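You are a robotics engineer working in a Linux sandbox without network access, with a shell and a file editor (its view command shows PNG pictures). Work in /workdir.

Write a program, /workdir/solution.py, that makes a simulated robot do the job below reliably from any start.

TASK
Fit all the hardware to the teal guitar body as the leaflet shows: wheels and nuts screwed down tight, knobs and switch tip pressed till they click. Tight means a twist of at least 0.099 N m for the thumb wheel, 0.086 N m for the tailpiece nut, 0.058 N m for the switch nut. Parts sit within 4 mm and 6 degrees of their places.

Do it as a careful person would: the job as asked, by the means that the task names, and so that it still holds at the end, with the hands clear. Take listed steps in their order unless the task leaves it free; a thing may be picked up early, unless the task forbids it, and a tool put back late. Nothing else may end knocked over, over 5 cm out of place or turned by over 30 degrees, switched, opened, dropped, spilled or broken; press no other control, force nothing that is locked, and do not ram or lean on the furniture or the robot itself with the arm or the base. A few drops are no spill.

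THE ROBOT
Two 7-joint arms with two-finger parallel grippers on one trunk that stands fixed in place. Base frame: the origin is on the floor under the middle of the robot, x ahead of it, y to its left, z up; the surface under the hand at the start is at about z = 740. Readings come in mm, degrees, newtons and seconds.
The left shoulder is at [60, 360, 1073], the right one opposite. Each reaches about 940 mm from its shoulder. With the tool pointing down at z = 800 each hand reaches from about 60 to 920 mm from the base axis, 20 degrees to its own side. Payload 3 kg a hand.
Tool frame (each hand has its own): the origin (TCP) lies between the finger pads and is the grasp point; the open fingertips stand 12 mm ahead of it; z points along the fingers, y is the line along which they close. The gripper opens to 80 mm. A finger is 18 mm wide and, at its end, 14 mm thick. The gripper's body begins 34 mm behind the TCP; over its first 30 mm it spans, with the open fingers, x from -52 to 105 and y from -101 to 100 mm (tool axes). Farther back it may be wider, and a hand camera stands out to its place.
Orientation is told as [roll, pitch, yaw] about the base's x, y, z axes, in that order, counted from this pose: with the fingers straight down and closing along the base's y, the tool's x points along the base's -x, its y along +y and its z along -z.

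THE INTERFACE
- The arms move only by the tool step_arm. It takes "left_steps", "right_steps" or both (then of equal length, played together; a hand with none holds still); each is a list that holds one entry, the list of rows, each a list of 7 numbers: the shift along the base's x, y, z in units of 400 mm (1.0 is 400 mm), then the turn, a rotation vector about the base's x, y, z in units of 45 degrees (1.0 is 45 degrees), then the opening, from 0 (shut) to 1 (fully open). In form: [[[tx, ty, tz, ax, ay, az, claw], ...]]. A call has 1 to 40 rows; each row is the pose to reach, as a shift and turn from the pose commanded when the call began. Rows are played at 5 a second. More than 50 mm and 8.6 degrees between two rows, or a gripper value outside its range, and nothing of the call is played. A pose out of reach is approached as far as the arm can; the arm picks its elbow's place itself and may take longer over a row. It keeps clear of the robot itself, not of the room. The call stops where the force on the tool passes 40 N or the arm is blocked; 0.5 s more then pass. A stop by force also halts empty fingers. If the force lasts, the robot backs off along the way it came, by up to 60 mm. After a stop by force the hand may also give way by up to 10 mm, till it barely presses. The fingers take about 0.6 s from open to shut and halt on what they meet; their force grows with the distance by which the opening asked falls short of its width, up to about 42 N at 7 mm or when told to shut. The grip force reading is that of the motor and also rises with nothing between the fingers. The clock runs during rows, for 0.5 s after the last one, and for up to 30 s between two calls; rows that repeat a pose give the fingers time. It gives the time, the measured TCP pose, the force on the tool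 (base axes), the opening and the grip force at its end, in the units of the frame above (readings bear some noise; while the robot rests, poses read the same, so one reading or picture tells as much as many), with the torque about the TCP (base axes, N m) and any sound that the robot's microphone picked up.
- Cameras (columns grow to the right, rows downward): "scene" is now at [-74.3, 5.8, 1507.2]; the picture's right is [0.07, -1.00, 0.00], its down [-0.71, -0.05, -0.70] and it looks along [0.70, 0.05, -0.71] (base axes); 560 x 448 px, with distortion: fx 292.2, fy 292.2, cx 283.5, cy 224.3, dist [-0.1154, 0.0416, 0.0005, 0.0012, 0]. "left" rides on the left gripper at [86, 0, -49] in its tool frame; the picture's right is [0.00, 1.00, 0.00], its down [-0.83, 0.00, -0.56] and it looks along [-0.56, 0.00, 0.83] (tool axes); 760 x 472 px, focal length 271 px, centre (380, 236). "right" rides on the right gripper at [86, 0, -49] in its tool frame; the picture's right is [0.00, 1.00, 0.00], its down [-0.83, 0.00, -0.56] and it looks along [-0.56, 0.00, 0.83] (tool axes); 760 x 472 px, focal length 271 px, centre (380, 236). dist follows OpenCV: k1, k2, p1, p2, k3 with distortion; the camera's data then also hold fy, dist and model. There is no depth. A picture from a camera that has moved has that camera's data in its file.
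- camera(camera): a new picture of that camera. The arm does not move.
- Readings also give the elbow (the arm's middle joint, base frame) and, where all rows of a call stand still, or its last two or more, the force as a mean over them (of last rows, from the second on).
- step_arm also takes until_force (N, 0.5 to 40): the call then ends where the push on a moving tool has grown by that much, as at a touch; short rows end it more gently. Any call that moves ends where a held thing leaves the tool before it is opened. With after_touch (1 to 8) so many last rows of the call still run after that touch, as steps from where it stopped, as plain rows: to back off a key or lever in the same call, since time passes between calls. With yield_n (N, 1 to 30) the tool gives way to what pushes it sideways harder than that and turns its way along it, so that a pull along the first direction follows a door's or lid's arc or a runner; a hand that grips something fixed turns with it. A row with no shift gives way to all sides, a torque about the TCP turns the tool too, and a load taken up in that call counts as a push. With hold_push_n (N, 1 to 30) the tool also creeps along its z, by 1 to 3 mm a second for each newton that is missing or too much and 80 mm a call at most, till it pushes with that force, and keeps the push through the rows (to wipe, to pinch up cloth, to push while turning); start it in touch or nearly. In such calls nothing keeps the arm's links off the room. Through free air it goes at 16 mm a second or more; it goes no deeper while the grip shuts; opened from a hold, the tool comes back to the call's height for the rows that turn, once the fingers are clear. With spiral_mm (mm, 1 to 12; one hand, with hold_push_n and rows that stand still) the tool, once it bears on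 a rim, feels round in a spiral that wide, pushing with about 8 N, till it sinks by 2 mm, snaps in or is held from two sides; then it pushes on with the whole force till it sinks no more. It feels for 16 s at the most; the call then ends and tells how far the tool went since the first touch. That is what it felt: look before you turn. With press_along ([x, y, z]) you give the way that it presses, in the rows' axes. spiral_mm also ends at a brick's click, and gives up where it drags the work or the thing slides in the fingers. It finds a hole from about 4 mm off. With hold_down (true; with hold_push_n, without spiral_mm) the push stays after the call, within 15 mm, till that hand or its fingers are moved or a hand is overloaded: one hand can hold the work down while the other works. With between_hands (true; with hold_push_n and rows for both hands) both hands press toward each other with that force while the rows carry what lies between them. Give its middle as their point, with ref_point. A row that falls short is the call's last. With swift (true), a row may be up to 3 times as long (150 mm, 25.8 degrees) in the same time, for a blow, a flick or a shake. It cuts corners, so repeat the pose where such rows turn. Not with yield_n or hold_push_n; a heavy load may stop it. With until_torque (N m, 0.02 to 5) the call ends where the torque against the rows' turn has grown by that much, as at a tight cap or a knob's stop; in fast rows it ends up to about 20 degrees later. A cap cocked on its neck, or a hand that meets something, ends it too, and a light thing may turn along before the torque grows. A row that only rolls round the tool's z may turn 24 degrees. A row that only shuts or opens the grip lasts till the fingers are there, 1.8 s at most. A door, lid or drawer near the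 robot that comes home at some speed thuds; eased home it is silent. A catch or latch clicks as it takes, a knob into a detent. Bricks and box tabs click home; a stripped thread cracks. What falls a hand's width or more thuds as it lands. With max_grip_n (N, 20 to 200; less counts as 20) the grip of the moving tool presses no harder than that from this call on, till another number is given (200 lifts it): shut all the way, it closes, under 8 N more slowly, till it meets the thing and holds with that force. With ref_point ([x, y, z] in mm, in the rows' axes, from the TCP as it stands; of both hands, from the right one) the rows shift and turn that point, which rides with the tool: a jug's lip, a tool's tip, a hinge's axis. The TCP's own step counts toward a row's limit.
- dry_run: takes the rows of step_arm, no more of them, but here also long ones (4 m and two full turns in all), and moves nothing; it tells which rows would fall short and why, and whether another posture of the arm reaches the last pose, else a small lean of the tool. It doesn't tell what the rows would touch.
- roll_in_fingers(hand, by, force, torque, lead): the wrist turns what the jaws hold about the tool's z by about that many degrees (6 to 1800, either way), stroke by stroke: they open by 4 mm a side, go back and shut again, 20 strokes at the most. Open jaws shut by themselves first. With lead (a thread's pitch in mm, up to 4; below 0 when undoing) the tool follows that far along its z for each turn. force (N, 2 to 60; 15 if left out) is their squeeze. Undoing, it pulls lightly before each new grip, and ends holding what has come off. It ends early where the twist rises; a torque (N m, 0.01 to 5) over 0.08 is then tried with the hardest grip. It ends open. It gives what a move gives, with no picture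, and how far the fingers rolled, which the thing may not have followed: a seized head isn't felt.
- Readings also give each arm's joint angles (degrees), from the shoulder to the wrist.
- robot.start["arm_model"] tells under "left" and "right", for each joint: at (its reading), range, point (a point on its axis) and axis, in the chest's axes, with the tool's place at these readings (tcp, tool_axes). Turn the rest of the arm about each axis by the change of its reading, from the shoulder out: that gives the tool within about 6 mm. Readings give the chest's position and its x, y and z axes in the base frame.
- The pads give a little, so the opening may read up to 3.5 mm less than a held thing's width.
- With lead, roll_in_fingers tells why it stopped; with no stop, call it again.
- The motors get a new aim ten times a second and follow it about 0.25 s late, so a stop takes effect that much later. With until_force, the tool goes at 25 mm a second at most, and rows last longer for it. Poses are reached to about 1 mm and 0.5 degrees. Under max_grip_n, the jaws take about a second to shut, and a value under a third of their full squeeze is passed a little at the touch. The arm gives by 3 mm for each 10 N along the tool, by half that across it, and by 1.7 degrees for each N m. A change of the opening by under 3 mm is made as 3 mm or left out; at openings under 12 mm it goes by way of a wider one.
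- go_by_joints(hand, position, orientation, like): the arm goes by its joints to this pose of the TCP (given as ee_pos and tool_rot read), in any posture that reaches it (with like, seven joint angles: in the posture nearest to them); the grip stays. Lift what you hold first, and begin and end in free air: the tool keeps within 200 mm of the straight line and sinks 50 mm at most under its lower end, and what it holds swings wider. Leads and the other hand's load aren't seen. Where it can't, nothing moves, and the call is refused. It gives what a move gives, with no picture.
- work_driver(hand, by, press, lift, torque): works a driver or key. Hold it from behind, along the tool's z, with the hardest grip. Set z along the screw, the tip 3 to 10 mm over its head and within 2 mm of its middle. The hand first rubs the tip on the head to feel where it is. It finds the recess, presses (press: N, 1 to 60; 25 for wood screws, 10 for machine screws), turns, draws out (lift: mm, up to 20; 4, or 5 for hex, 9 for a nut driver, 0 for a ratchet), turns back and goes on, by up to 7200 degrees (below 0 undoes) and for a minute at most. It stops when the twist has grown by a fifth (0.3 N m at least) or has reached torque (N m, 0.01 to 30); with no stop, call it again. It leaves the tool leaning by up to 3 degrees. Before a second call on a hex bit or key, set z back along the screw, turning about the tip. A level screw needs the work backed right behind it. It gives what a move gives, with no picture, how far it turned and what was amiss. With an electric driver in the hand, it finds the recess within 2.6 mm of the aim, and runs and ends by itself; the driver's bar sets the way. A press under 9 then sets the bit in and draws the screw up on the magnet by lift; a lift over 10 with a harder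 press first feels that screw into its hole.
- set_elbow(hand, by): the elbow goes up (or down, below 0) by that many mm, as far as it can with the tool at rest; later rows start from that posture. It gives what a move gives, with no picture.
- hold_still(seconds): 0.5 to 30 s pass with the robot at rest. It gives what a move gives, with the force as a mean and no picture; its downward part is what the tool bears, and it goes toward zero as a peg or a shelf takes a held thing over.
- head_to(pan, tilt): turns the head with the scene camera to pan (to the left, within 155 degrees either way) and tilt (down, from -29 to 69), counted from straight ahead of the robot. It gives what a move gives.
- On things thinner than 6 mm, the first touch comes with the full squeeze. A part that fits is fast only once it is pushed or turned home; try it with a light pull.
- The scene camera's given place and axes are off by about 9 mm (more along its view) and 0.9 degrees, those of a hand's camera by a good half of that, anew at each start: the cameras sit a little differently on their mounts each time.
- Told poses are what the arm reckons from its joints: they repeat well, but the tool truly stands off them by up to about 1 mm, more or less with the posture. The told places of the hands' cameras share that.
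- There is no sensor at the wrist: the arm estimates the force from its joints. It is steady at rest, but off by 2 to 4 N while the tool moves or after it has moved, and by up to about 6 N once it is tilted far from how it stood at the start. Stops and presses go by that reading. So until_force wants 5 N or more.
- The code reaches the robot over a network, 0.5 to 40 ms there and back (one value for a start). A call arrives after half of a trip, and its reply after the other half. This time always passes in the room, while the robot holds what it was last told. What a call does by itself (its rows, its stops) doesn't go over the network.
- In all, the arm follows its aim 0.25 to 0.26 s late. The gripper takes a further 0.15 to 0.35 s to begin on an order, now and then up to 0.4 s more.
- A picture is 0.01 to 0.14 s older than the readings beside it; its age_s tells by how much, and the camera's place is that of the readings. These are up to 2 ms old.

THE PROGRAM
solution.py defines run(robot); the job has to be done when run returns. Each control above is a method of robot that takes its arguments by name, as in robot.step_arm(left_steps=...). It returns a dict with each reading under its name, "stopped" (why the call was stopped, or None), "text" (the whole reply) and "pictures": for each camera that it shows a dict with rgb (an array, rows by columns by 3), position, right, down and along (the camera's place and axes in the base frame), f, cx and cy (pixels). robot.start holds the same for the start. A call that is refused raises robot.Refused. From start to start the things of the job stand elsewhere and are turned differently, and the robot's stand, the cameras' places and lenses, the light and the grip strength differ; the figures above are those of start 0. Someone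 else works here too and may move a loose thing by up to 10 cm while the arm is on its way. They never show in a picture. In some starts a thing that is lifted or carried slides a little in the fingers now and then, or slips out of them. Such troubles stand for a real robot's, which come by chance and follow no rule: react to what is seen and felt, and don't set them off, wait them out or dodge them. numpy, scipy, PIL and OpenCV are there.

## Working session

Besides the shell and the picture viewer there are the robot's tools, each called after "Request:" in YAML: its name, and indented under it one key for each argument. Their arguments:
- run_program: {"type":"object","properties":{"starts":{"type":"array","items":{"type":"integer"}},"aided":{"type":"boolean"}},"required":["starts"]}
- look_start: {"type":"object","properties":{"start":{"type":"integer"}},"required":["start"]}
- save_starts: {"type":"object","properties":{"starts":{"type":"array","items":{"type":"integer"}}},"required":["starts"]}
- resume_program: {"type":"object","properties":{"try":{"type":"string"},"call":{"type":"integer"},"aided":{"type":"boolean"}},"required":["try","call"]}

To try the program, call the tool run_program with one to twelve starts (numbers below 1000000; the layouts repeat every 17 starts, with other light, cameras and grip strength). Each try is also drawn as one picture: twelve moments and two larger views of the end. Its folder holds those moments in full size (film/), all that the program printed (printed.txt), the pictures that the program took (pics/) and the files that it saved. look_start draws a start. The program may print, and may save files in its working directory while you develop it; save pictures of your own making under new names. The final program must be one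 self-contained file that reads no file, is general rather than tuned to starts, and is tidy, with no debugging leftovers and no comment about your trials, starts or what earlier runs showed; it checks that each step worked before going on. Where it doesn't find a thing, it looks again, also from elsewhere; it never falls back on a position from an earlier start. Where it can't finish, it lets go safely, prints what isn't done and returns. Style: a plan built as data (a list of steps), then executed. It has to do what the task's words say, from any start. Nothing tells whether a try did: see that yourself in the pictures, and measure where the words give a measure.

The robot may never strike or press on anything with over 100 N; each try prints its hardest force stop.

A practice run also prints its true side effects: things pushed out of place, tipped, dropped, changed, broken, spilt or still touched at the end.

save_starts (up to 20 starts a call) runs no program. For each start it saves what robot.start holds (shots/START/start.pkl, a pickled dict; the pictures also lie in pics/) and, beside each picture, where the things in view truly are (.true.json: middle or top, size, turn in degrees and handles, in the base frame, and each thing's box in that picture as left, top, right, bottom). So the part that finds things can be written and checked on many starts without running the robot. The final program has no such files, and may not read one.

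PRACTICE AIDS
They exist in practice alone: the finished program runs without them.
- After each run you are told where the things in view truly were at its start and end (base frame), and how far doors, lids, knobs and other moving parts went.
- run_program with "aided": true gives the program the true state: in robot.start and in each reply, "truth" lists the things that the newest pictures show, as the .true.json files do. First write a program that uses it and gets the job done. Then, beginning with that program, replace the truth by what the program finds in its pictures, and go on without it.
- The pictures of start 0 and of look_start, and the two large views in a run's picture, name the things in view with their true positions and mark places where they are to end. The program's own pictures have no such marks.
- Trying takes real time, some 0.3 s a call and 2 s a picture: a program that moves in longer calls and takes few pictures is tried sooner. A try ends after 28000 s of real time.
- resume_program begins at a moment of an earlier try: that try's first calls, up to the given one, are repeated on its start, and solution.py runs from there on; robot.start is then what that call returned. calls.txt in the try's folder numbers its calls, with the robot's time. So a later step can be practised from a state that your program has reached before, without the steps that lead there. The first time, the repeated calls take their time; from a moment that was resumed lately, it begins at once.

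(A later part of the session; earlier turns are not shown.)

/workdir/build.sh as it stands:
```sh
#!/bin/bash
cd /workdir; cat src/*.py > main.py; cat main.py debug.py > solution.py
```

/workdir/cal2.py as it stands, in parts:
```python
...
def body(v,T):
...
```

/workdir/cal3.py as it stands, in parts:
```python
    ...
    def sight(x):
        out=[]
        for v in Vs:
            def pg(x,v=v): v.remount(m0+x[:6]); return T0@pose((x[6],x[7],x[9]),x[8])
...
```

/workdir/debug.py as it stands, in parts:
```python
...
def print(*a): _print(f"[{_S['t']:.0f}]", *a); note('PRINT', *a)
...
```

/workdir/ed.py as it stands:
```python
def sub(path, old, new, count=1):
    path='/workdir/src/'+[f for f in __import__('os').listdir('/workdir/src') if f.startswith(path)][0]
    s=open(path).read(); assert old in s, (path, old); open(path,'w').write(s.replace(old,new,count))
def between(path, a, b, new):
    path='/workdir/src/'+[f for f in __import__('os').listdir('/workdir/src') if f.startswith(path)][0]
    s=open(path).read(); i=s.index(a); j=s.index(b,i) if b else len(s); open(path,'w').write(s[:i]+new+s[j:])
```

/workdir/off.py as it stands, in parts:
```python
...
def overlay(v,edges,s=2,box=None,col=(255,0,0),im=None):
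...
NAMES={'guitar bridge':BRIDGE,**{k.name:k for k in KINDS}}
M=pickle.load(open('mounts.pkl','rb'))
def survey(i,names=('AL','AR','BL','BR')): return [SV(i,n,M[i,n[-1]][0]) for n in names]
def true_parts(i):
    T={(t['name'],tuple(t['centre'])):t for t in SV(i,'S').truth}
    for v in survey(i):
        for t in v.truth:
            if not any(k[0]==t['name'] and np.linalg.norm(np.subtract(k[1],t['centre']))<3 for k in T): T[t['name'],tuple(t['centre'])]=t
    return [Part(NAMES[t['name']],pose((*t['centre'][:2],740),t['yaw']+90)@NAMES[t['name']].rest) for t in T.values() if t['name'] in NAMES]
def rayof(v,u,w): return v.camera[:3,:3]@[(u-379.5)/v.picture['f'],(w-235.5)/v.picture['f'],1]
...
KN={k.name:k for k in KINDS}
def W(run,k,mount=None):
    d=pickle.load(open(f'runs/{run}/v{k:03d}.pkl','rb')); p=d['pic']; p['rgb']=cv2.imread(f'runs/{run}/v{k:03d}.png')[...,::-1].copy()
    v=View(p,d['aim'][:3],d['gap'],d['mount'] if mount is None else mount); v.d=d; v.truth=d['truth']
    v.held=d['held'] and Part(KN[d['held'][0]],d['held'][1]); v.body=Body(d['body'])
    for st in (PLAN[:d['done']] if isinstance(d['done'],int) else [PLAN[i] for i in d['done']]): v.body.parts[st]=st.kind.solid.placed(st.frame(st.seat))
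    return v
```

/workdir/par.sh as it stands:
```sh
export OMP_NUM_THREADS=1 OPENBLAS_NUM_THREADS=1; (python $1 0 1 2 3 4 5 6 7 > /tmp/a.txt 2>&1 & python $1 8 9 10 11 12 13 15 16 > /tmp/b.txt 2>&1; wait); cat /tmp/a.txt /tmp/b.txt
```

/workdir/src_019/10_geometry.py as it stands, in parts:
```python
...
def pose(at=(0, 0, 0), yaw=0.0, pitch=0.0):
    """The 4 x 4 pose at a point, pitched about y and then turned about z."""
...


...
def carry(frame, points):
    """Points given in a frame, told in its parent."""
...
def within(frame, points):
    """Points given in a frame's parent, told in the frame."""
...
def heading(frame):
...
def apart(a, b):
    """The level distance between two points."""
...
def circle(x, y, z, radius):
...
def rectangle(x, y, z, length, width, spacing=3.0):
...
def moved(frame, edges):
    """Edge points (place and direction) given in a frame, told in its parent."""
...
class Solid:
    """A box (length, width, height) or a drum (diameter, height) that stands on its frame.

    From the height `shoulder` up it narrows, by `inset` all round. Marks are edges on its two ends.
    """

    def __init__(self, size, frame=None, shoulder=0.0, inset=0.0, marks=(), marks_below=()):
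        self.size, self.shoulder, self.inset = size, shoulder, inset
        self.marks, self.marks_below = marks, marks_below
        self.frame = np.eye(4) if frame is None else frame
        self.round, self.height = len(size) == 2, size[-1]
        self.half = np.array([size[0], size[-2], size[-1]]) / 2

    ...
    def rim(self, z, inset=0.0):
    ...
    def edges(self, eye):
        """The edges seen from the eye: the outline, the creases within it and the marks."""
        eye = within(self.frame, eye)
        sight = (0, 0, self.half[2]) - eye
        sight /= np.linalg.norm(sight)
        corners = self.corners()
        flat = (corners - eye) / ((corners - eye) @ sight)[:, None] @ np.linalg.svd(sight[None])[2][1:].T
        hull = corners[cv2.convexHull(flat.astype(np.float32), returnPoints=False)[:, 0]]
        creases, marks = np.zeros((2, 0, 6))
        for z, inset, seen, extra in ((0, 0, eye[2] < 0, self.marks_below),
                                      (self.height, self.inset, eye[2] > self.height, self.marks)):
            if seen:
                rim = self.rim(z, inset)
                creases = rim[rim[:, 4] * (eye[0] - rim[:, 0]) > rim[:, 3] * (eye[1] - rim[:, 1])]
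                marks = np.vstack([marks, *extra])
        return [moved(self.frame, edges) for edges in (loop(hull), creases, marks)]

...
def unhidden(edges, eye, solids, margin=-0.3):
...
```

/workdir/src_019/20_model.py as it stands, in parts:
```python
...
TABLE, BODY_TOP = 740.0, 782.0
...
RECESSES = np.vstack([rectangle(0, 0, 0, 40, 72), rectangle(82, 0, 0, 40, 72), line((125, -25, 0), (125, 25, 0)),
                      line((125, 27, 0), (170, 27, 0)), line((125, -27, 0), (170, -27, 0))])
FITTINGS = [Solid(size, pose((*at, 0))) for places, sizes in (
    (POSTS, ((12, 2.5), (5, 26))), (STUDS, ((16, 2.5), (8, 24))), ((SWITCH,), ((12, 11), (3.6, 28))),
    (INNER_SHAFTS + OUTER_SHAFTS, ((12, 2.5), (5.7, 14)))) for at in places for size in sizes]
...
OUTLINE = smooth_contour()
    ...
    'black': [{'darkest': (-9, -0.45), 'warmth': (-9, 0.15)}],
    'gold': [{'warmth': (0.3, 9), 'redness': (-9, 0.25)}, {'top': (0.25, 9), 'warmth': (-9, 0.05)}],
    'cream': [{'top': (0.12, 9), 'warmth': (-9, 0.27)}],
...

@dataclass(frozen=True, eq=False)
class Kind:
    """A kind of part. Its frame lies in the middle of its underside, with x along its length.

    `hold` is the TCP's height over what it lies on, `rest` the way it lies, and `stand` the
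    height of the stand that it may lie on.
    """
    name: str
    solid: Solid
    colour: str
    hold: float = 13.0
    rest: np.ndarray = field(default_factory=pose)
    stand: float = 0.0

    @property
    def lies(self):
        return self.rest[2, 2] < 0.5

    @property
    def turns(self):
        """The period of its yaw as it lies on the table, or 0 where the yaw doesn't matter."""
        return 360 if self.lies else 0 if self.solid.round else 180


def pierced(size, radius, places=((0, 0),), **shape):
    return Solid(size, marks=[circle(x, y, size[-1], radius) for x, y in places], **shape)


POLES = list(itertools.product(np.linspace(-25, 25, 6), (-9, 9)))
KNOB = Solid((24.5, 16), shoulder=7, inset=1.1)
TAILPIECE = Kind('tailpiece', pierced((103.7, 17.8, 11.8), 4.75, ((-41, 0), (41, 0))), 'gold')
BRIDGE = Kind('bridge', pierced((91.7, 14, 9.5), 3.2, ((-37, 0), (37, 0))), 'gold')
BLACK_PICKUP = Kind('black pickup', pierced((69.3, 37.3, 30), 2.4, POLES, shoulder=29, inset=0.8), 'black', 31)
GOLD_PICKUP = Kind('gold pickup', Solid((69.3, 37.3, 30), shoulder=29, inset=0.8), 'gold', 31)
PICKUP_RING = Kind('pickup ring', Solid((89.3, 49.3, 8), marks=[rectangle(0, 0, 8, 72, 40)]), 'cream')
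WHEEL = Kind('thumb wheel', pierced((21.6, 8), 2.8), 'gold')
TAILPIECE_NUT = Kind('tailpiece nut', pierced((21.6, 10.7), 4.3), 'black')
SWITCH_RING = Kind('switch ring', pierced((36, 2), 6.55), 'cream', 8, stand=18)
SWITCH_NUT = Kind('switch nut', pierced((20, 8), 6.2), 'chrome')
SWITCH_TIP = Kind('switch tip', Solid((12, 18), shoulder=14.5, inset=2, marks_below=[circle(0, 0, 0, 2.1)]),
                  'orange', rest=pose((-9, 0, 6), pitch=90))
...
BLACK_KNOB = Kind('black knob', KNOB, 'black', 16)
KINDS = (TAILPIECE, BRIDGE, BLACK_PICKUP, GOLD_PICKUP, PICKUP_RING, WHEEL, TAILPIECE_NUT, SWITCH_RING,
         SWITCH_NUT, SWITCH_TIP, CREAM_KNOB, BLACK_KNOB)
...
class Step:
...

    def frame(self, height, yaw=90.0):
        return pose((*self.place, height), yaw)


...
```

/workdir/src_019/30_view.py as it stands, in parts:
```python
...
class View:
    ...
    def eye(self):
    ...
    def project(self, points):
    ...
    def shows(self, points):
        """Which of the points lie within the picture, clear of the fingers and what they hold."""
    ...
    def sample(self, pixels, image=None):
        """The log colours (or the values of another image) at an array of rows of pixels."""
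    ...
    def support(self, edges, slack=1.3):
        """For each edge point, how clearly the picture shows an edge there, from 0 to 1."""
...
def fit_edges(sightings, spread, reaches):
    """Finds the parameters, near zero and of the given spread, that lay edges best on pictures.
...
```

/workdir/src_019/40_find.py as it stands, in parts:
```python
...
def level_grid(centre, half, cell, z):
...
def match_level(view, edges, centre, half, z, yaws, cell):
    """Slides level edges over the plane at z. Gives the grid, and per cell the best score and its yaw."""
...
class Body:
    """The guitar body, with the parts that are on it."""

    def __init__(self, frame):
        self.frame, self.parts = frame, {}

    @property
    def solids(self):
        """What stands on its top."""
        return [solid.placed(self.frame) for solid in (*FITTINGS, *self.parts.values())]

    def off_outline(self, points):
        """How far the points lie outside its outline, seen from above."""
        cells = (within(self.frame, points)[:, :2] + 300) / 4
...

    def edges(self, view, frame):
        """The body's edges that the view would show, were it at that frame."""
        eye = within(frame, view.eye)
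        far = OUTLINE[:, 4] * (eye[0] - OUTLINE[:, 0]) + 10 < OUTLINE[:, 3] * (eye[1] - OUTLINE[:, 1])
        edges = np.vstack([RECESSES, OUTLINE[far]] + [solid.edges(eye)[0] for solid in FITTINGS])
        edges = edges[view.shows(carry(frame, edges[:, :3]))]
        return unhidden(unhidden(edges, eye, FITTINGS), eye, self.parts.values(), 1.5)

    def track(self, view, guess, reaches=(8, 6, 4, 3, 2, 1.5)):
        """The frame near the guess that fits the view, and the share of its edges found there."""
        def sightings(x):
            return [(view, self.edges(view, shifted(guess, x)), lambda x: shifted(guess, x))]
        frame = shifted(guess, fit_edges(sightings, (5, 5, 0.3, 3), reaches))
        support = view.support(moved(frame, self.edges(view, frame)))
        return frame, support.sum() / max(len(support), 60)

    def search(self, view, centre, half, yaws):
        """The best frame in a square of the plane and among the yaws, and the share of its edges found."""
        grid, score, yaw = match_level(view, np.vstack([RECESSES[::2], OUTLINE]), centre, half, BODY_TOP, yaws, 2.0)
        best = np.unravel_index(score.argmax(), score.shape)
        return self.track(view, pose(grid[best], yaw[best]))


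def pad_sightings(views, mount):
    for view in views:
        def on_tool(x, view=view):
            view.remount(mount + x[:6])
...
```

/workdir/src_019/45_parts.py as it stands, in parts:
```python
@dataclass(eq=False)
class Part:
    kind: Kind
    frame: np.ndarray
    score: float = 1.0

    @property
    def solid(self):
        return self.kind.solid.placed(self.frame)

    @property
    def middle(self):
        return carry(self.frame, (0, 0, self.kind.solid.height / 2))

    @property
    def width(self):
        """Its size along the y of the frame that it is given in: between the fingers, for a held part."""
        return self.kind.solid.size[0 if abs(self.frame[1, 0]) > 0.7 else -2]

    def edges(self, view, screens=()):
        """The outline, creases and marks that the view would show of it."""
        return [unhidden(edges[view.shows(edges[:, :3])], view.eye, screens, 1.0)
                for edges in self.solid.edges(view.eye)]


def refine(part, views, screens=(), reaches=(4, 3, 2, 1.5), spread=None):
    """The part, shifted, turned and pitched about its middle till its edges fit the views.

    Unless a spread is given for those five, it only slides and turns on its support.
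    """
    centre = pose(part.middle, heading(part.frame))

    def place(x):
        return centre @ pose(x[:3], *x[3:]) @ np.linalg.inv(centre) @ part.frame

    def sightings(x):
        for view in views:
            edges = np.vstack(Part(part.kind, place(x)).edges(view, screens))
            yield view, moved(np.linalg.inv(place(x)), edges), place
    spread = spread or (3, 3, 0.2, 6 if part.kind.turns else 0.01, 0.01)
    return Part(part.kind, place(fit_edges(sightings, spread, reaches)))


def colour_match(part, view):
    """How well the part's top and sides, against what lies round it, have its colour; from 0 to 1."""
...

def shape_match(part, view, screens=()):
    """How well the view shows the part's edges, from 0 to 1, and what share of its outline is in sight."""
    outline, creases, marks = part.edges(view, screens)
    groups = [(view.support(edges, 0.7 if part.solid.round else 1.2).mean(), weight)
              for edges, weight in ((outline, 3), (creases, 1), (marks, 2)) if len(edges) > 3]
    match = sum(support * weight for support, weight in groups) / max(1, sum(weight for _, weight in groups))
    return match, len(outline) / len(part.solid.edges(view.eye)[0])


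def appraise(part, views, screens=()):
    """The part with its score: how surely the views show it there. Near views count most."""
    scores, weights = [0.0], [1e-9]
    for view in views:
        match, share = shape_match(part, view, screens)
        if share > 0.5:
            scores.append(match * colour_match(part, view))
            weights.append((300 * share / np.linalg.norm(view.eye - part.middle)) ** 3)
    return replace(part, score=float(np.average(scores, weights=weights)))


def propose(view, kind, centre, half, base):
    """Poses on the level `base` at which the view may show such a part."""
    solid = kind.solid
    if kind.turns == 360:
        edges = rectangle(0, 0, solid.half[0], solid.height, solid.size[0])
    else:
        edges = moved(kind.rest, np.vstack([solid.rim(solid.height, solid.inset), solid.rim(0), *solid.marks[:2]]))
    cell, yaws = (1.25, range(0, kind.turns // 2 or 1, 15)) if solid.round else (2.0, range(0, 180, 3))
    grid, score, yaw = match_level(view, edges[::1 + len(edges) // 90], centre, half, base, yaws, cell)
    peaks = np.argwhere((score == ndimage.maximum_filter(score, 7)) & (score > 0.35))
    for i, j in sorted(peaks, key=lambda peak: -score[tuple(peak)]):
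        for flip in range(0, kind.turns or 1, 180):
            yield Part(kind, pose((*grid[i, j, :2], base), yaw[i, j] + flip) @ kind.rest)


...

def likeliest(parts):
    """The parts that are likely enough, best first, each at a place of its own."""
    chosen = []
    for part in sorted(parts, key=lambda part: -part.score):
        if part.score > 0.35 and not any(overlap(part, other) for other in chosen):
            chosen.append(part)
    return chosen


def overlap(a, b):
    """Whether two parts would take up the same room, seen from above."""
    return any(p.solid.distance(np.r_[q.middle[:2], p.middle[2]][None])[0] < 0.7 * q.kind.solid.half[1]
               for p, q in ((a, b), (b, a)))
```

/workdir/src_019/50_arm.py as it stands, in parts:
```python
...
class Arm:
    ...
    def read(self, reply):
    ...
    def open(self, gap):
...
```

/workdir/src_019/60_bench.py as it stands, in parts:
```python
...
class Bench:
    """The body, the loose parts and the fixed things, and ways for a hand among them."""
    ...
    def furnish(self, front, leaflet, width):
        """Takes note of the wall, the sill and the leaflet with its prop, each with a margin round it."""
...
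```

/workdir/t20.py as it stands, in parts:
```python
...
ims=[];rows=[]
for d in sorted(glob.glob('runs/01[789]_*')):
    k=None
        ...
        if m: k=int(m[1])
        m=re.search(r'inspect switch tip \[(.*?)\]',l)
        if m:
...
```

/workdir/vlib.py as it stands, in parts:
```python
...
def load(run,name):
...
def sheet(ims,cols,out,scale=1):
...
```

```bash
cd /workdir && cat > /tmp/e.py <<'E'
from ed import *
sub('10','''"""A box (length, width, height) or a drum (diameter, height) that stands on its frame.''','''"""A box (size along x, y and z) or a drum (diameter, height) that stands on its frame.''')
between('20',"@dataclass(frozen=True, eq=False)\nclass Kind:","KINDS = (",'''@dataclass(frozen=True, eq=False)
class Kind:
    """A kind of part. Its frame lies in the middle of its underside, with y along its length.

    `hold` is the TCP's height over its underside, `stand` the height of the stand that it may
    lie on, and `tilt` the way it is laid out: upright (0), on its side (90) or upside down (180).
    """
    name: str
    solid: Solid
    colour: str
    hold: float = 13.0
    stand: float = 0.0
    tilt: int = 0

    def extent(self, tilt):
        """Its size along x, y and z when it is tipped about y."""
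        return 2 * self.solid.half[::-1 if tilt == 90 else 1]

    def rest(self, tilt):
        """Its frame when it is tipped about y, in the level frame under its middle."""
        return pose((0, 0, self.extent(tilt)[2] / 2), pitch=tilt) @ pose((0, 0, -self.solid.height / 2))

    def lying(self, tilt, at=(0, 0, 0), yaw=0.0):
        return Part(self, pose(at, yaw) @ self.rest(tilt), tilt)


def pierced(size, radius, places=((0, 0),), **shape):
    return Solid(size, marks=[circle(x, y, size[-1], radius) for x, y in places], **shape)


POLES = list(itertools.product((-9, 9), np.linspace(-25, 25, 6)))
KNOB = Solid((24.5, 16), shoulder=7, inset=1.1, marks_below=[circle(0, 0, 0, 3.1)])
TAILPIECE = Kind('tailpiece', pierced((17.8, 103.7, 11.8), 4.75, ((0, -41), (0, 41))), 'gold')
BRIDGE = Kind('bridge', pierced((14, 91.7, 9.5), 3.2, ((0, -37), (0, 37))), 'gold')
BLACK_PICKUP = Kind('black pickup', pierced((37.3, 69.3, 30), 2.4, POLES, shoulder=29, inset=0.8), 'black', 31)
GOLD_PICKUP = Kind('gold pickup', Solid((37.3, 69.3, 30), shoulder=29, inset=0.8), 'gold', 31)
PICKUP_RING = Kind('pickup ring', Solid((49.3, 89.3, 8), marks=[rectangle(0, 0, 8, 40, 72)]), 'cream', 14.5)
WHEEL = Kind('thumb wheel', pierced((21.6, 8), 2.8), 'gold')
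TAILPIECE_NUT = Kind('tailpiece nut', pierced((21.6, 10.7), 4.3), 'black')
SWITCH_RING = Kind('switch ring', pierced((36, 2), 6.55), 'cream', 8, stand=18)
SWITCH_NUT = Kind('switch nut', pierced((20, 8), 6.2), 'chrome')
SWITCH_TIP = Kind('switch tip', Solid((12, 18), shoulder=14.5, inset=2, marks_below=[circle(0, 0, 0, 2.1)]),
                  'orange', tilt=90)
CREAM_KNOB = Kind('cream knob', KNOB, 'cream', 16)
BLACK_KNOB = Kind('black knob', KNOB, 'black', 16)
''')
sub('20',"def frame(self, height, yaw=90.0):","def frame(self, height, yaw=0.0):")
sub('20',"""{'top': (0.25, 9), 'warmth': (-9, 0.05)}]""","""{'top': (0.25, 9), 'darkest': (-0.45, 9), 'warmth': (-9, 0.05)}]""")
between('45',"@dataclass(eq=False)\nclass Part:","    @property\n    def solid",'''@dataclass(eq=False)
class Part:
    """A part at a frame. `tilt` is the way it lies, or will lie once it is put down."""
    kind: Kind
    frame: np.ndarray
    tilt: int = 0
    score: float = 1.0

    @property
    def ground(self):
        """The level frame under its middle."""
        return self.frame @ np.linalg.inv(self.kind.rest(self.tilt))

    @property
    def turns(self):
        """The period of its yaw as it lies, or 0 where the yaw doesn't matter."""
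        return 360 if self.tilt == 90 else 0 if self.kind.solid.round else 180

    @property
    def reversed(self):
        """The same shape at the same place, with its top and its underside exchanged."""
        return replace(self.kind.lying(180 - self.tilt, self.ground[:3, 3], heading(self.ground) + 180), score=self.score)

''')
sub('45',"edges = np.vstack(Part(part.kind, place(x)).edges(view, screens))","edges = np.vstack(replace(part, frame=place(x)).edges(view, screens))")
sub('45',"""    spread = spread or (3, 3, 0.2, 6 if part.kind.turns else 0.01, 0.01)
    return Part(part.kind, place(fit_edges(sightings, spread, reaches)))""","""    spread = spread or (3, 3, 0.2, 6 if part.turns else 0.01, 0.01)
    return replace(part, frame=place(fit_edges(sightings, spread, reaches)))""")
between('45',"def propose(","def likeliest",'''def propose(view, model, centre, half, base):
    """Places on the level `base` at which the view may show a part that lies like the model."""
    solid, (x, y, z) = model.kind.solid, model.kind.extent(model.tilt)
    if model.tilt == 90:
        edges = np.vstack([rectangle(0, 0, height, x, y) for height in ((z / 2,) if solid.round else (0, z))])
    else:
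        edges = np.vstack([solid.rim(z, solid.inset), solid.rim(0), *(solid.marks if len(solid.marks) < 3 else ())])
    cell, yaws = (1.25, range(0, model.turns // 2 or 1, 15)) if solid.round else (2.0, range(0, 180, 3))
    grid, score, yaw = match_level(view, edges[::1 + len(edges) // 90], centre, half, base, yaws, cell)
    peaks = np.argwhere((score == ndimage.maximum_filter(score, 7)) & (score > 0.35))
    for i, j in sorted(peaks, key=lambda peak: -score[tuple(peak)]):
        for flip in range(0, model.turns or 1, 180):
            yield model.kind.lying(model.tilt, (*grid[i, j, :2], base), yaw[i, j] + flip)


def find_parts(views, models, centre, half, base, allowed, screens=()):
    """The parts like these models that the views may show on the level `base`, or on their stands."""
    for model, view in itertools.product(models, views):
        for level in {base, base + model.kind.stand}:
            likely = (part for part in propose(view, model, centre, half, level) if allowed(part.middle)
                      and view.shows(part.middle[None])[0] and colour_match(part, view) > 0.3)
            for part in itertools.islice(likely, 8):
                yield appraise(refine(refine(part, [view], screens, (3, 2)), views, screens, (2, 1.5)), views, screens)


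''')
sub('45',"0.7 * q.kind.solid.half[1]","0.7 * q.kind.solid.half[0]")
E
PYTHONPATH=. python3 /tmp/e.py; ./build.sh
python3 - <<'E'
import re
s=open('/workdir/off.py').read()
s=s.replace("""Part(NAMES[t['name']],pose((*t['centre'][:2],740),t['yaw']+90)@NAMES[t['name']].rest)""","""NAMES[t['name']].lying(NAMES[t['name']].tilt,(*t['centre'][:2],740),t['yaw'])""")
s=s.replace("""v.held=d['held'] and Part(KN[d['held'][0]],d['held'][1]);""","""v.held=d['held'] and Part(KN[d['held'][0]],d['held'][1]@pose(yaw=90 if run<'020' and not KN[d['held'][0]].solid.round else 0));""")
s+='''
def looks(run,pat):
    import re
    k=None
    for l in open(f'runs/{run}/log.txt'):
        m=re.search(r'\\] look (\\d+)',l)
        if m: k=int(m[1])
        m=re.search(pat,l)
        if m: yield k,m
def runs(pat): return [d[5:] for d in sorted(glob.glob('runs/'+pat))]
def crop(v,c,h=32,s=3,E=None,label=None):
    u,w=v.project(np.asarray(c,float)).astype(int); u=int(np.clip(u,h,760-h)); w=int(np.clip(w,h,472-h))
    im=overlay(v,np.zeros((0,6)) if E is None else E,s,(u-h,w-h,u+h,w+h),(0,255,255)).copy()
    if label is not None: cv2.putText(im,str(label),(3,14),0,0.45,(255,0,0),1)
    return im
'''
open('/workdir/off.py','w').write(s)
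E
cat > t21.py <<'E'
from off import *
ims=[]
for run in runs('019_*'):
    for k,m in looks(run,r'inspect gold pickup \[(.*?)\]'):
        v=W(run,k); t=[t for t in v.truth if t['name']=='gold pickup'][0]
        p=refine(GOLD_PICKUP.lying(0,(*t['centre'][:2],740),t['yaw']),[v],reaches=(7,5,3,2,1.5))
        print(run,k,round(shape_match(p,v)[0],2),[round(v.support(moved(p.frame,np.vstack([circle(x,y,30,r) for x,y in POLES])),1.2).mean(),2) for r in (1.4,1.8,2.0,2.2,2.4)])
        ims.append(crop(v,p.middle,110,1,None,run[9:]))
vlib.sheet(ims,6,'v/a.png')
for run in runs('01[789]_*'):
    for k,m in looks(run,r'inspect switch tip \[(.*?)\]'):
        c=np.array(m[1].split(),float); v=W(run,k)
        F=list(find_parts([v],[SWITCH_TIP.lying(90)],c[:2],20,TABLE if c[2]<770 else BODY_TOP,lambda p:True))
        if not F: continue
        p=max(F,key=lambda p:p.score)
        q=[refine(q,[v]) for q in (p,p.reversed)]
        q=[a for a in q if len(a.edges(v)[2])]
        if q: print(run,k,round(p.score,2),'cos %.2f'%(-q[0].frame[:3,2]@(v.eye-q[0].middle)/np.linalg.norm(v.eye-q[0].middle)),[round(v.support(q[0].edges(v)[2],s).mean(),2) for s in (.7,1.2)])
E
python3 t21.py
```

```text
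019_start0 44 0.94 [np.float64(0.03), np.float64(0.07), np.float64(0.08), np.float64(0.09), np.float64(0.1)]
019_start1 39 0.88 [np.float64(0.41), np.float64(0.58), np.float64(0.71), np.float64(0.8), np.float64(0.87)]
019_start10 45 0.68 [np.float64(0.16), np.float64(0.18), np.float64(0.17), np.float64(0.15), np.float64(0.13)]
019_start10 52 0.92 [np.float64(0.34), np.float64(0.62), np.float64(0.76), np.float64(0.85), np.float64(0.86)]
019_start11 109 0.89 [np.float64(0.05), np.float64(0.09), np.float64(0.11), np.float64(0.12), np.float64(0.12)]
019_start14 36 0.8 [np.float64(0.0), np.float64(0.0), np.float64(0.0), np.float64(0.0), np.float64(0.0)]
019_start15 42 0.81 [np.float64(0.34), np.float64(0.52), np.float64(0.6), np.float64(0.64), np.float64(0.64)]
019_start16 51 0.88 [np.float64(0.18), np.float64(0.33), np.float64(0.41), np.float64(0.47), np.float64(0.51)]
019_start2 43 0.89 [np.float64(0.41), np.float64(0.56), np.float64(0.67), np.float64(0.78), np.float64(0.85)]
019_start5 46 0.88 [np.float64(0.25), np.float64(0.49), np.float64(0.63), np.float64(0.73), np.float64(0.76)]
019_start8 70 0.85 [np.float64(0.5), np.float64(0.53), np.float64(0.57), np.float64(0.62), np.float64(0.64)]
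017_start4 18 0.47 cos 0.67 [np.float64(0.3), np.float64(0.42)]
017_start4 21 0.71 cos 0.21 [np.float64(0.73), np.float64(0.89)]
017_start6 19 0.41 cos 0.44 [np.float64(0.34), np.float64(0.39)]
017_start6 22 0.58 cos 0.19 [np.float64(0.8), np.float64(0.92)]
019_start0 81 0.65 cos 0.66 [np.float64(0.31), np.float64(0.4)]
019_start0 84 0.62 cos 0.65 [np.float64(0.33), np.float64(0.61)]
019_start0 85 0.51 cos 0.24 [np.float64(0.76), np.float64(0.91)]
019_start1 64 0.66 cos 0.68 [np.float64(0.13), np.float64(0.24)]
019_start1 67 0.78 cos 0.19 [np.float64(0.84), np.float64(0.94)]
019_start10 68 0.65 cos 0.22 [np.float64(0.7), np.float64(0.87)]
019_start10 69 0.8 cos 0.22 [np.float64(0.51), np.float64(0.73)]
019_start11 125 0.73 cos 0.20 [np.float64(0.85), np.float64(0.95)]
019_start14 52 0.72 cos 0.64 [np.float64(0.25), np.float64(0.35)]
019_start14 55 0.83 cos 0.24 [np.float64(0.66), np.float64(0.82)]
019_start15 73 0.61 cos 0.64 [np.float64(0.73), np.float64(0.87)]
019_start15 76 0.72 cos 0.22 [np.float64(0.64), np.float64(0.83)]
019_start15 147 0.65 cos 0.67 [np.float64(0.79), np.float64(0.87)]
019_start15 148 0.68 cos 0.23 [np.float64(0.64), np.float64(0.81)]
019_start15 149 0.85 cos 0.21 [np.float64(0.63), np.float64(0.82)]
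019_start16 67 0.53 cos 0.67 [np.float64(0.71), np.float64(0.81)]
019_start16 70 0.64 cos 0.66 [np.float64(0.73), np.float64(0.89)]
019_start16 71 0.57 cos 0.22 [np.float64(0.67), np.float64(0.85)]
019_start16 72 0.62 cos 0.66 [np.float64(0.93), np.float64(0.97)]
019_start16 75 0.76 cos 0.21 [np.float64(0.76), np.float64(0.9)]
019_start2 77 0.68 cos 0.21 [np.float64(0.64), np.float64(0.84)]
019_start2 80 0.72 cos 0.20 [np.float64(0.79), np.float64(0.92)]
019_start5 62 0.54 cos 0.54 [np.float64(0.66), np.float64(0.79)]
019_start5 65 0.73 cos 0.23 [np.float64(0.77), np.float64(0.91)]
019_start8 98 0.52 cos 0.67 [np.float64(0.36), np.float64(0.48)]
019_start8 101 0.83 cos 0.22 [np.float64(0.83), np.float64(0.93)]
```

View /workdir/v/a.png

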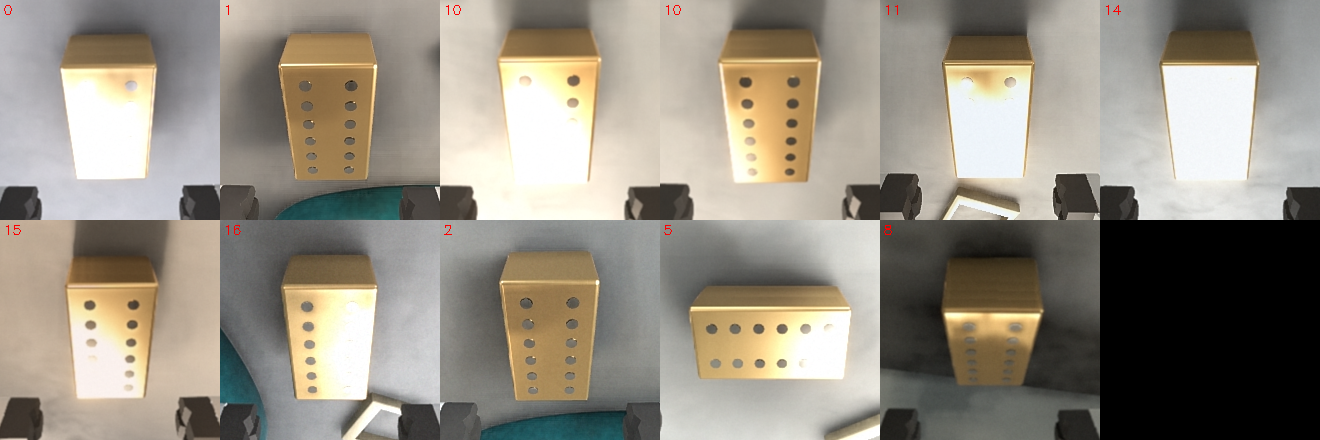

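```bash
cd /workdir && cat > /tmp/e.py <<'E'
from ed import *
sub('10',"Marks are edges on its two ends.","Marks are edges on its top.")
sub('10',"inset=0.0, marks=(), marks_below=()):","inset=0.0, marks=()):")
sub('10',"""        self.size, self.shoulder, self.inset = size, shoulder, inset
        self.marks, self.marks_below = marks, marks_below
""","""        self.size, self.shoulder, self.inset, self.marks = size, shoulder, inset, marks
""")
sub('10',"""((0, 0, eye[2] < 0, self.marks_below),
                                      (self.height, self.inset, eye[2] > self.height, self.marks)):""","""((0, 0, eye[2] < 0, ()), (self.height, self.inset, eye[2] > self.height, self.marks)):""")
sub('20',"""upright (0), on its side (90) or upside down (180).
""","""upright (0), on its side (90) or upside down (180).
    `spots` (x, y, z, radius) are a blind hole or poles, which tell its top from its underside.
""")
sub('20',"    tilt: int = 0\n","    tilt: int = 0\n    spots: tuple = ()\n")
sub('20',"KNOB = Solid((24.5, 16), shoulder=7, inset=1.1, marks_below=[circle(0, 0, 0, 3.1)])","POLE_SPOTS = tuple((x, y, 30, 2.4) for x, y in POLES)\nKNOB = Solid((24.5, 16), shoulder=7, inset=1.1)")
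sub('20',"inset=0.8), 'black', 31)","inset=0.8), 'black', 31,\n                    spots=POLE_SPOTS)")
sub('20',"inset=0.8), 'gold', 31)","inset=0.8), 'gold', 31, spots=POLE_SPOTS)")
sub('20',""", marks_below=[circle(0, 0, 0, 2.1)]),
                  'orange', tilt=90)""","""), 'orange', tilt=90, spots=((0, 0, 0, 2.1),))""")
sub('20',"'cream', 16)","'cream', 16, spots=((0, 0, 0, 3.1),))")
sub('20',"'black', 16)","'black', 16, spots=((0, 0, 0, 3.1),))")
sub('45',"def appraise(",'''def spot_contrast(part, view):
    """How much the part's spots stand out from the face round them, were it lying that way."""
    contrasts = []
    for x, y, z, radius in part.kind.spots:
        probes = np.vstack([circle(x, y, z, 0.25 * radius), circle(x, y, z, radius + 1.3)])[:, :3]
        shifts = level_grid((0, 0), 1.8, 0.6, 0).reshape(-1, 1, 3)
        tones = view.sample(view.project(carry(part.frame, probes + shifts)))
        middle, (low, high) = tones[:, :10].mean(1), np.percentile(tones[:, 10:], (10, 90), axis=1)
        contrasts.append(np.maximum(low - middle, middle - high).max())
    return float(np.percentile(contrasts, 75))


def appraise(''')
E
PYTHONPATH=. python3 /tmp/e.py; ./build.sh
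cat > t21.py <<'E'
from off import *
def facing(p,v): return (1 if p.kind.spots[0][2] else -1)*p.frame[:3,2]@(v.eye-p.middle)/np.linalg.norm(v.eye-p.middle)
for name in ('gold pickup','black pickup','black knob','cream knob','switch tip'):
  out=[]
  for run in runs('01[789]_*'):
    for k,m in list(looks(run,r'inspect %s \[(.*?)\]'%name))[:5]:
        c=np.array(m[1].split(),float); v=W(run,k); kind=KN[name]
        F=list(find_parts([v],[kind.lying(kind.tilt)],c[:2],20,TABLE if c[2]<775 else BODY_TOP,lambda p:True))
        if not F: continue
        p=max(F,key=lambda p:p.score)
        q=max((p,p.reversed),key=lambda q:facing(q,v)); q=refine(q,[v])
        if facing(q,v)>0.35: out.append('%s/%d:%.2f'%(run[9:],k,spot_contrast(q,v)))
  print(name,*out)
E
python3 t21.py
```

```text
gold pickup 3/18:0.29 0/44:0.01 1/39:0.38 10/45:0.08 10/52:0.77 11/109:0.01 14/36:0.00 15/42:0.66 16/51:0.48 2/43:0.42 5/46:0.60 8/70:0.17
black pickup 0/38:0.46 0/41:0.85 1/36:0.56 10/42:0.71 11/99:0.57 11/106:0.49 12/39:0.51 12/42:0.52 12/45:0.41 12/48:0.50 12/51:0.47 14/33:0.73 15/39:0.81 16/48:0.70 2/40:0.63 5/43:0.63 8/67:0.43
black knob 6/15:0.02 0/100:0.02 0/104:0.01 1/82:0.01 1/86:0.02 10/81:0.01 10/85:0.02 10/92:1.48 10/114:1.71 10/117:1.69 11/137:0.02 11/141:0.02 14/67:0.02 14/71:-0.12 15/161:0.05 15/165:0.04 16/87:0.03 16/91:0.03 2/92:0.01 2/96:0.01 5/77:0.01 5/81:0.00 8/113:0.04 8/117:0.03
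cream knob 6/11:0.01 0/92:-0.01 0/96:0.00 1/71:0.01 1/75:0.01 1/78:0.00 10/73:0.00 10/77:0.00 11/129:0.01 11/133:0.02 14/59:0.00 14/63:0.00 15/153:0.02 15/157:0.01 16/79:0.00 16/83:-0.03 2/84:0.02 2/88:0.00 5/69:0.00 5/73:-0.00 8/105:0.01 8/109:0.02
switch tip 4/18:0.08 6/19:-0.00 0/81:0.18 0/84:0.69 1/64:0.11 14/52:0.10 15/73:0.34 15/147:0.05 16/67:0.27 16/70:0.74 16/72:0.86 5/62:0.90 8/98:0.16
```

```bash
cd /workdir && cat > t21.py <<'E'
from off import *
def facing(p,v): return (1 if p.kind.spots[0][2] else -1)*p.frame[:3,2]@(v.eye-p.middle)/np.linalg.norm(v.eye-p.middle)
ims=[]
for name in ('switch tip',):
  out=[]
  for run in runs('01[789]_*'):
    for k,m in list(looks(run,r'inspect %s \[(.*?)\]'%name))[:5]:
        c=np.array(m[1].split(),float); v=W(run,k); kind=KN[name]
        F=list(itertools.islice(propose(v,kind.lying(kind.tilt),c[:2],20,TABLE if c[2]<775 else BODY_TOP),4))
        F=[appraise(refine(f,[v],reaches=(7,5,3,2,1.5)),[v]) for f in F]
        if not F: continue
        p=max(F,key=lambda p:p.score)
        q=max((p,p.reversed),key=lambda q:facing(q,v)); q=refine(q,[v],reaches=(7,5,3,2,1.5))
        if facing(q,v)>0.35: ims.append(crop(v,q.middle,32,3,np.vstack([*q.edges(v),moved(q.frame,circle(0,0,0,3.4))]),'%s/%d:%.2f %.2f'%(run[9:],k,spot_contrast(q,v),p.score)))
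vlib.sheet(ims,7,'v/a.png')
E
python3 t21.py
```

```text
(no output)
```

View /workdir/v/a.png

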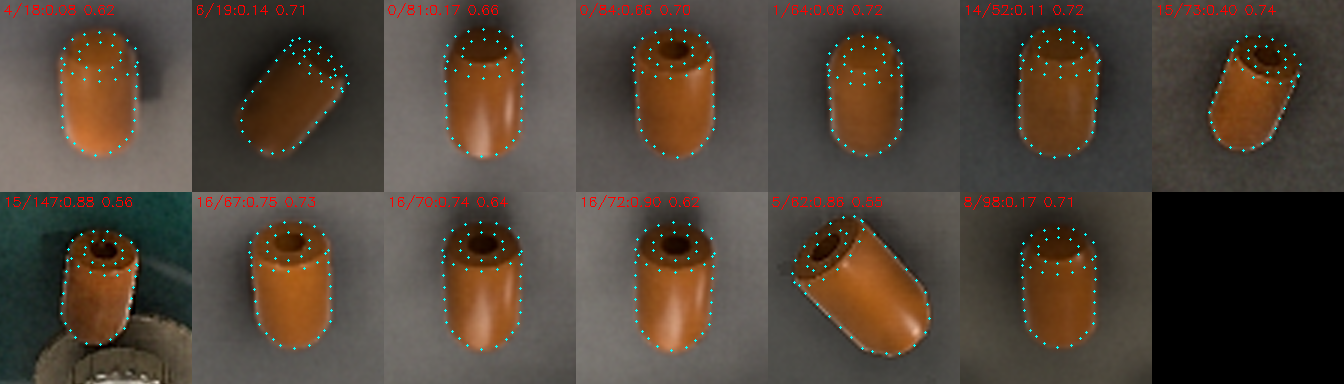

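```bash
cd /workdir && cat > /tmp/e.py <<'E'
from ed import *
between('45',"def shape_match(","def spot_contrast(",'''def shape_match(part, view, screens=()):
    """How well the view shows the part's edges, from 0 to 1, and what share of its outline is in sight.

    The short edges of a box count as much as its long ones.
    """
    outline, creases, marks = part.edges(view, screens)
    groups = [(outline, 3), (creases, 1), (marks, 2)]
    if not part.solid.round:
        sides = np.vstack([outline, creases])
        long = np.abs(sides[:, 3:] @ part.frame[:3, 1]) > 0.9
        groups = [(sides[long], 2), (sides[~long], 2), (marks, 2)]
    groups = [(view.support(edges, 0.7 if part.solid.round else 1.2).mean(), weight)
              for edges, weight in groups if len(edges) > 3]
    match = sum(support * weight for support, weight in groups) / max(1, sum(weight for _, weight in groups))
    return match, len(outline) / len(part.solid.edges(view.eye)[0])


''')
between('40',"    def edges(self, view, frame):","    def search(",'''    def edges(self, view, frame):
        """The edges of the body and of the round parts on it that the view would show, were it at that frame."""
        eye = within(frame, view.eye)
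        far = OUTLINE[:, 4] * (eye[0] - OUTLINE[:, 0]) + 10 < OUTLINE[:, 3] * (eye[1] - OUTLINE[:, 1])
        own = np.vstack([RECESSES, OUTLINE[far]] + [solid.edges(eye)[0] for solid in FITTINGS])
        parts = [*self.parts.values(), *self.doubtful]
        edges = np.vstack([unhidden(own, eye, parts, 1.5)]
                          + [solid.edges(eye)[0][::2] for solid in self.parts.values() if solid.round])
        edges = edges[view.shows(carry(frame, edges[:, :3]))]
        return unhidden(edges, eye, FITTINGS + parts)

    def track(self, view, guess):
        """The frame near the guess that fits the view, and the share of its edges found there."""
        fits = []
        for offset in ((0, 0), (4, 0), (-4, 0), (0, 4), (0, -4)):
            start = guess @ pose((*offset, 0))
            place = functools.partial(shifted, start)
            frame = place(fit_edges(lambda x: [(view, self.edges(view, place(x)), place)],
                                    (5, 5, 0.3, 3), (8, 6, 4, 3, 2, 1.5)))
            support = view.support(moved(frame, self.edges(view, frame)))
            fits.append((frame, support.sum() / max(len(support), 60)))
            if fits[-1][1] > 0.7:
                break
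        return max(fits, key=lambda fit: fit[1])

''')
sub('40','''    """The guitar body, with the parts that are on it."""

    def __init__(self, frame):
        self.frame, self.parts = frame, {}
''','''    """The guitar body. `parts` are the solids of the parts that are fitted, `doubtful` of one that may be."""

    def __init__(self, frame):
        self.frame, self.parts, self.doubtful = frame, {}, []
''')
E
PYTHONPATH=. python3 /tmp/e.py; ./build.sh
cat > t22.py <<'E'
from off import *
import sys
# false positives / true scores on surveys
for i in map(int,sys.argv[1:]):
    t0=time.time(); B=Bench(); B.body=Body(M[i,'R'][1]); fr,L,_=pickle.load(open(f'v/room{i}.pkl','rb')); B.furnish(fr,L,420); P=true_parts(i); y=B.body.frame[1,3]
    models=[k.lying(k.tilt) for k in KINDS]; F=[]
    for s,names in ((1,('AL','BL')),(-1,('AR','BR'))): F+=find_parts(survey(i,names),models,(fr+295,y+s*290),(295,290),TABLE,B.on_table,B.screens)
    F=likeliest(F); msg=[]
    for p in P:
        m=[f for f in F if apart(f.middle,p.middle)<5]
        if not m: msg.append(f'MISS {p.kind.name} {p.middle[:2]}')
        elif m[0].kind is not p.kind: msg.append(f'WRONG {p.kind.name}->{m[0].kind.name} {m[0].score:.2f}')
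        elif m[0].score<0.65: msg.append(f'low {p.kind.name} {m[0].score:.2f}')
        F=[f for f in F if not any(f is a for a in m)]
    print(i,round(time.time()-t0),*msg,'|',*[f'{f.kind.name}{f.middle[:2].round().astype(int)}{f.score:.2f}' for f in F if f.score>0.45 and not (f.kind in (SWITCH_NUT,SWITCH_TIP) and f.score>0.65)],flush=True)
E
time ./par.sh t22.py
```

```text
0 28 MISS tailpiece [636. 486.] | bridge[639 492]0.55 gold pickup[ 510 -427]0.55 bridge[ 754 -415]0.51 tailpiece[ 596 -416]0.49 tailpiece[ 660 -416]0.48 bridge[ 809 -415]0.48 gold pickup[ 973 -428]0.46
1 29 | bridge[ 831 -416]0.53 gold pickup[ 990 -445]0.51 bridge[ 529 -416]0.50 bridge[ 767 -416]0.50 bridge[ 889 -417]0.48 bridge[ 697 -416]0.45
2 26 | bridge[ 321 -515]0.56 bridge[ 397 -516]0.55 gold pickup[ 777 -527]0.52 bridge[ 603 -515]0.50 bridge[ 457 -516]0.47 bridge[ 678 -515]0.45
3 23 | gold pickup[ 840 -543]0.53 bridge[ 405 -516]0.52 bridge[ 725 -515]0.52 bridge[ 777 -515]0.51 bridge[ 489 -516]0.50 bridge[ 590 -516]0.48
4 25 low tailpiece nut 0.62 low black knob 0.59 | switch nut[ 652 -318]0.64 switch tip[ 500 -468]0.46
5 19 | gold pickup[ 509 -577]0.54 gold pickup[ 793 -593]0.51 bridge[ 334 -566]0.51 bridge[ 737 -566]0.51 bridge[ 597 -565]0.50 pickup ring[ 441 -597]0.47 switch tip[ 839 -142]0.47 pickup ring[ 356 -598]0.47 bridge[ 677 -565]0.46
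6 22 low tailpiece nut 0.65 low tailpiece nut 0.64 | bridge[ 291 -566]0.52 gold pickup[ 780 -578]0.51 bridge[ 365 -566]0.50 pickup ring[ 316 -598]0.47
7 23 low black knob 0.64 | gold pickup[ 896 -545]0.54 bridge[ 783 -517]0.49 bridge[ 605 -517]0.47 switch tip[429   9]0.46
8 25 low tailpiece 0.64 low black knob 0.64 | switch tip[ 823 -250]0.50
9 28 low cream knob 0.64 low black knob 0.61 |
10 26 | bridge[ 696 -516]0.60 gold pickup[ 877 -528]0.56 bridge[ 811 -516]0.56 bridge[ 495 -516]0.55 gold pickup[ 609 -528]0.49 pickup ring[ 541 -549]0.47 bridge[ 431 -516]0.47
11 25 | bridge[ 887 -416]0.56 gold pickup[ 967 -429]0.55 bridge[ 796 -416]0.54 tailpiece[ 685 -418]0.51 bridge[ 573 -417]0.49 switch tip[529 111]0.49
12 26 | gold pickup[ 611 -528]0.48 bridge[ 475 -516]0.48 bridge[ 538 -516]0.48 bridge[ 836 -515]0.48
13 21 | bridge[ 406 -567]0.59 bridge[ 343 -567]0.59 bridge[ 584 -566]0.58 gold pickup[ 792 -595]0.54 bridge[ 676 -566]0.53 tailpiece[ 487 -568]0.53
15 23 | bridge[ 483 -566]0.65 bridge[ 560 -566]0.64 bridge[ 672 -566]0.64 gold pickup[ 946 -594]0.59 bridge[ 827 -566]0.57 tailpiece[ 992 -632]0.51
16 25 | gold pickup[ 559 -580]0.51 bridge[ 629 -567]0.51 gold pickup[ 486 -580]0.48 bridge[ 702 -567]0.48 tailpiece[ 784 -569]0.48 gold pickup[ 843 -596]0.48
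real	3m19.261s
user	6m19.540s
sys	0m10.848s
```

```bash
cd /workdir && python3 -c "
from off import *
ims=[]
Vs=survey(0,('AL','BL'))
p=[p for p in true_parts(0) if p.kind is TAILPIECE][0]
q=refine(p,Vs)
for v in Vs:
    print(shape_match(q,v),colour_match(q,v)); ims.append(crop(v,q.middle,70,3,np.vstack(q.edges(v))))
for i in (15,):
  for v in survey(i,('AR','BR')): ims.append(cv2.resize(v.picture['rgb'],(676,420)))
vlib.sheet(ims[:2],2,'v/a.png'); vlib.sheet(ims[2:],2,'v/b.png')
a=cv2.imread('v/a.png');b=cv2.imread('v/b.png'); cv2.imwrite('v/a.png',np.hstack([a[:420],b[:420]]))
"; grep -m3 "tailpiece" runs/019_start0/log.txt | cut -c1-400;  grep -m2 "inspect tailpiece" runs/019_start0/log.txt | cut -c1-200
```

```text
(np.float64(0.8298634815132435), 1.0) 0.9470341
(0.0, 0.0) 0.0
[54 #46 r275] stock [('bridge', 845.0, 346.0, 745.0, 0.92), ('pickup ring', 558.0, 344.0, 744.0, 0.92), ('pickup ring', 744.0, 356.0, 744.0, 0.9), ('black pickup', 929.0, 379.0, 755.0, 0.85), ('gold pickup', 765.0, 525.0, 755.0, 0.79), ('bridge', 636.0, 482.0, 745.0, 0.44), ('bridge', 1038.0, 643.0, 745.0, 0.43), ('bridge', 1038.0, 492.0, 745.0, 0.42), ('switch nut', 960.0, 404.0, 744.0, 0.42), ('
[89 #52 r366] stock [('bridge', 845.0, 346.0, 745.0, 0.92), ('pickup ring', 558.0, 344.0, 744.0, 0.92), ('pickup ring', 744.0, 356.0, 744.0, 0.9), ('black pickup', 929.0, 379.0, 755.0, 0.85), ('switch ring', 638.0, -309.0, 759.0, 0.8), ('gold pickup', 765.0, 525.0, 755.0, 0.79), ('switch nut', 934.0, -290.0, 744.0, 0.78), ('cream knob', 490.0, -150.0, 748.0, 0.77), ('thumb wheel', 820.0, -275.0, 7
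[89 #52 r366] way tailpiece [ 818.  -416.1  745.9] right Grip(turn=0, pitch=0, skew=0, along=0, room=7) None
[115 #57 r407] inspect tailpiece [ 817.7 -417.2  745.9] [-0.4 -1.1 -0. ] [('tailpiece', 0.0), ('bridge', 0.0)]
[144 #81 r480] inspect tailpiece [635.5 486.2 746. ] [-0.5 -0.6  0.1] [('tailpiece', 0.93), ('bridge', 0.29)]
```

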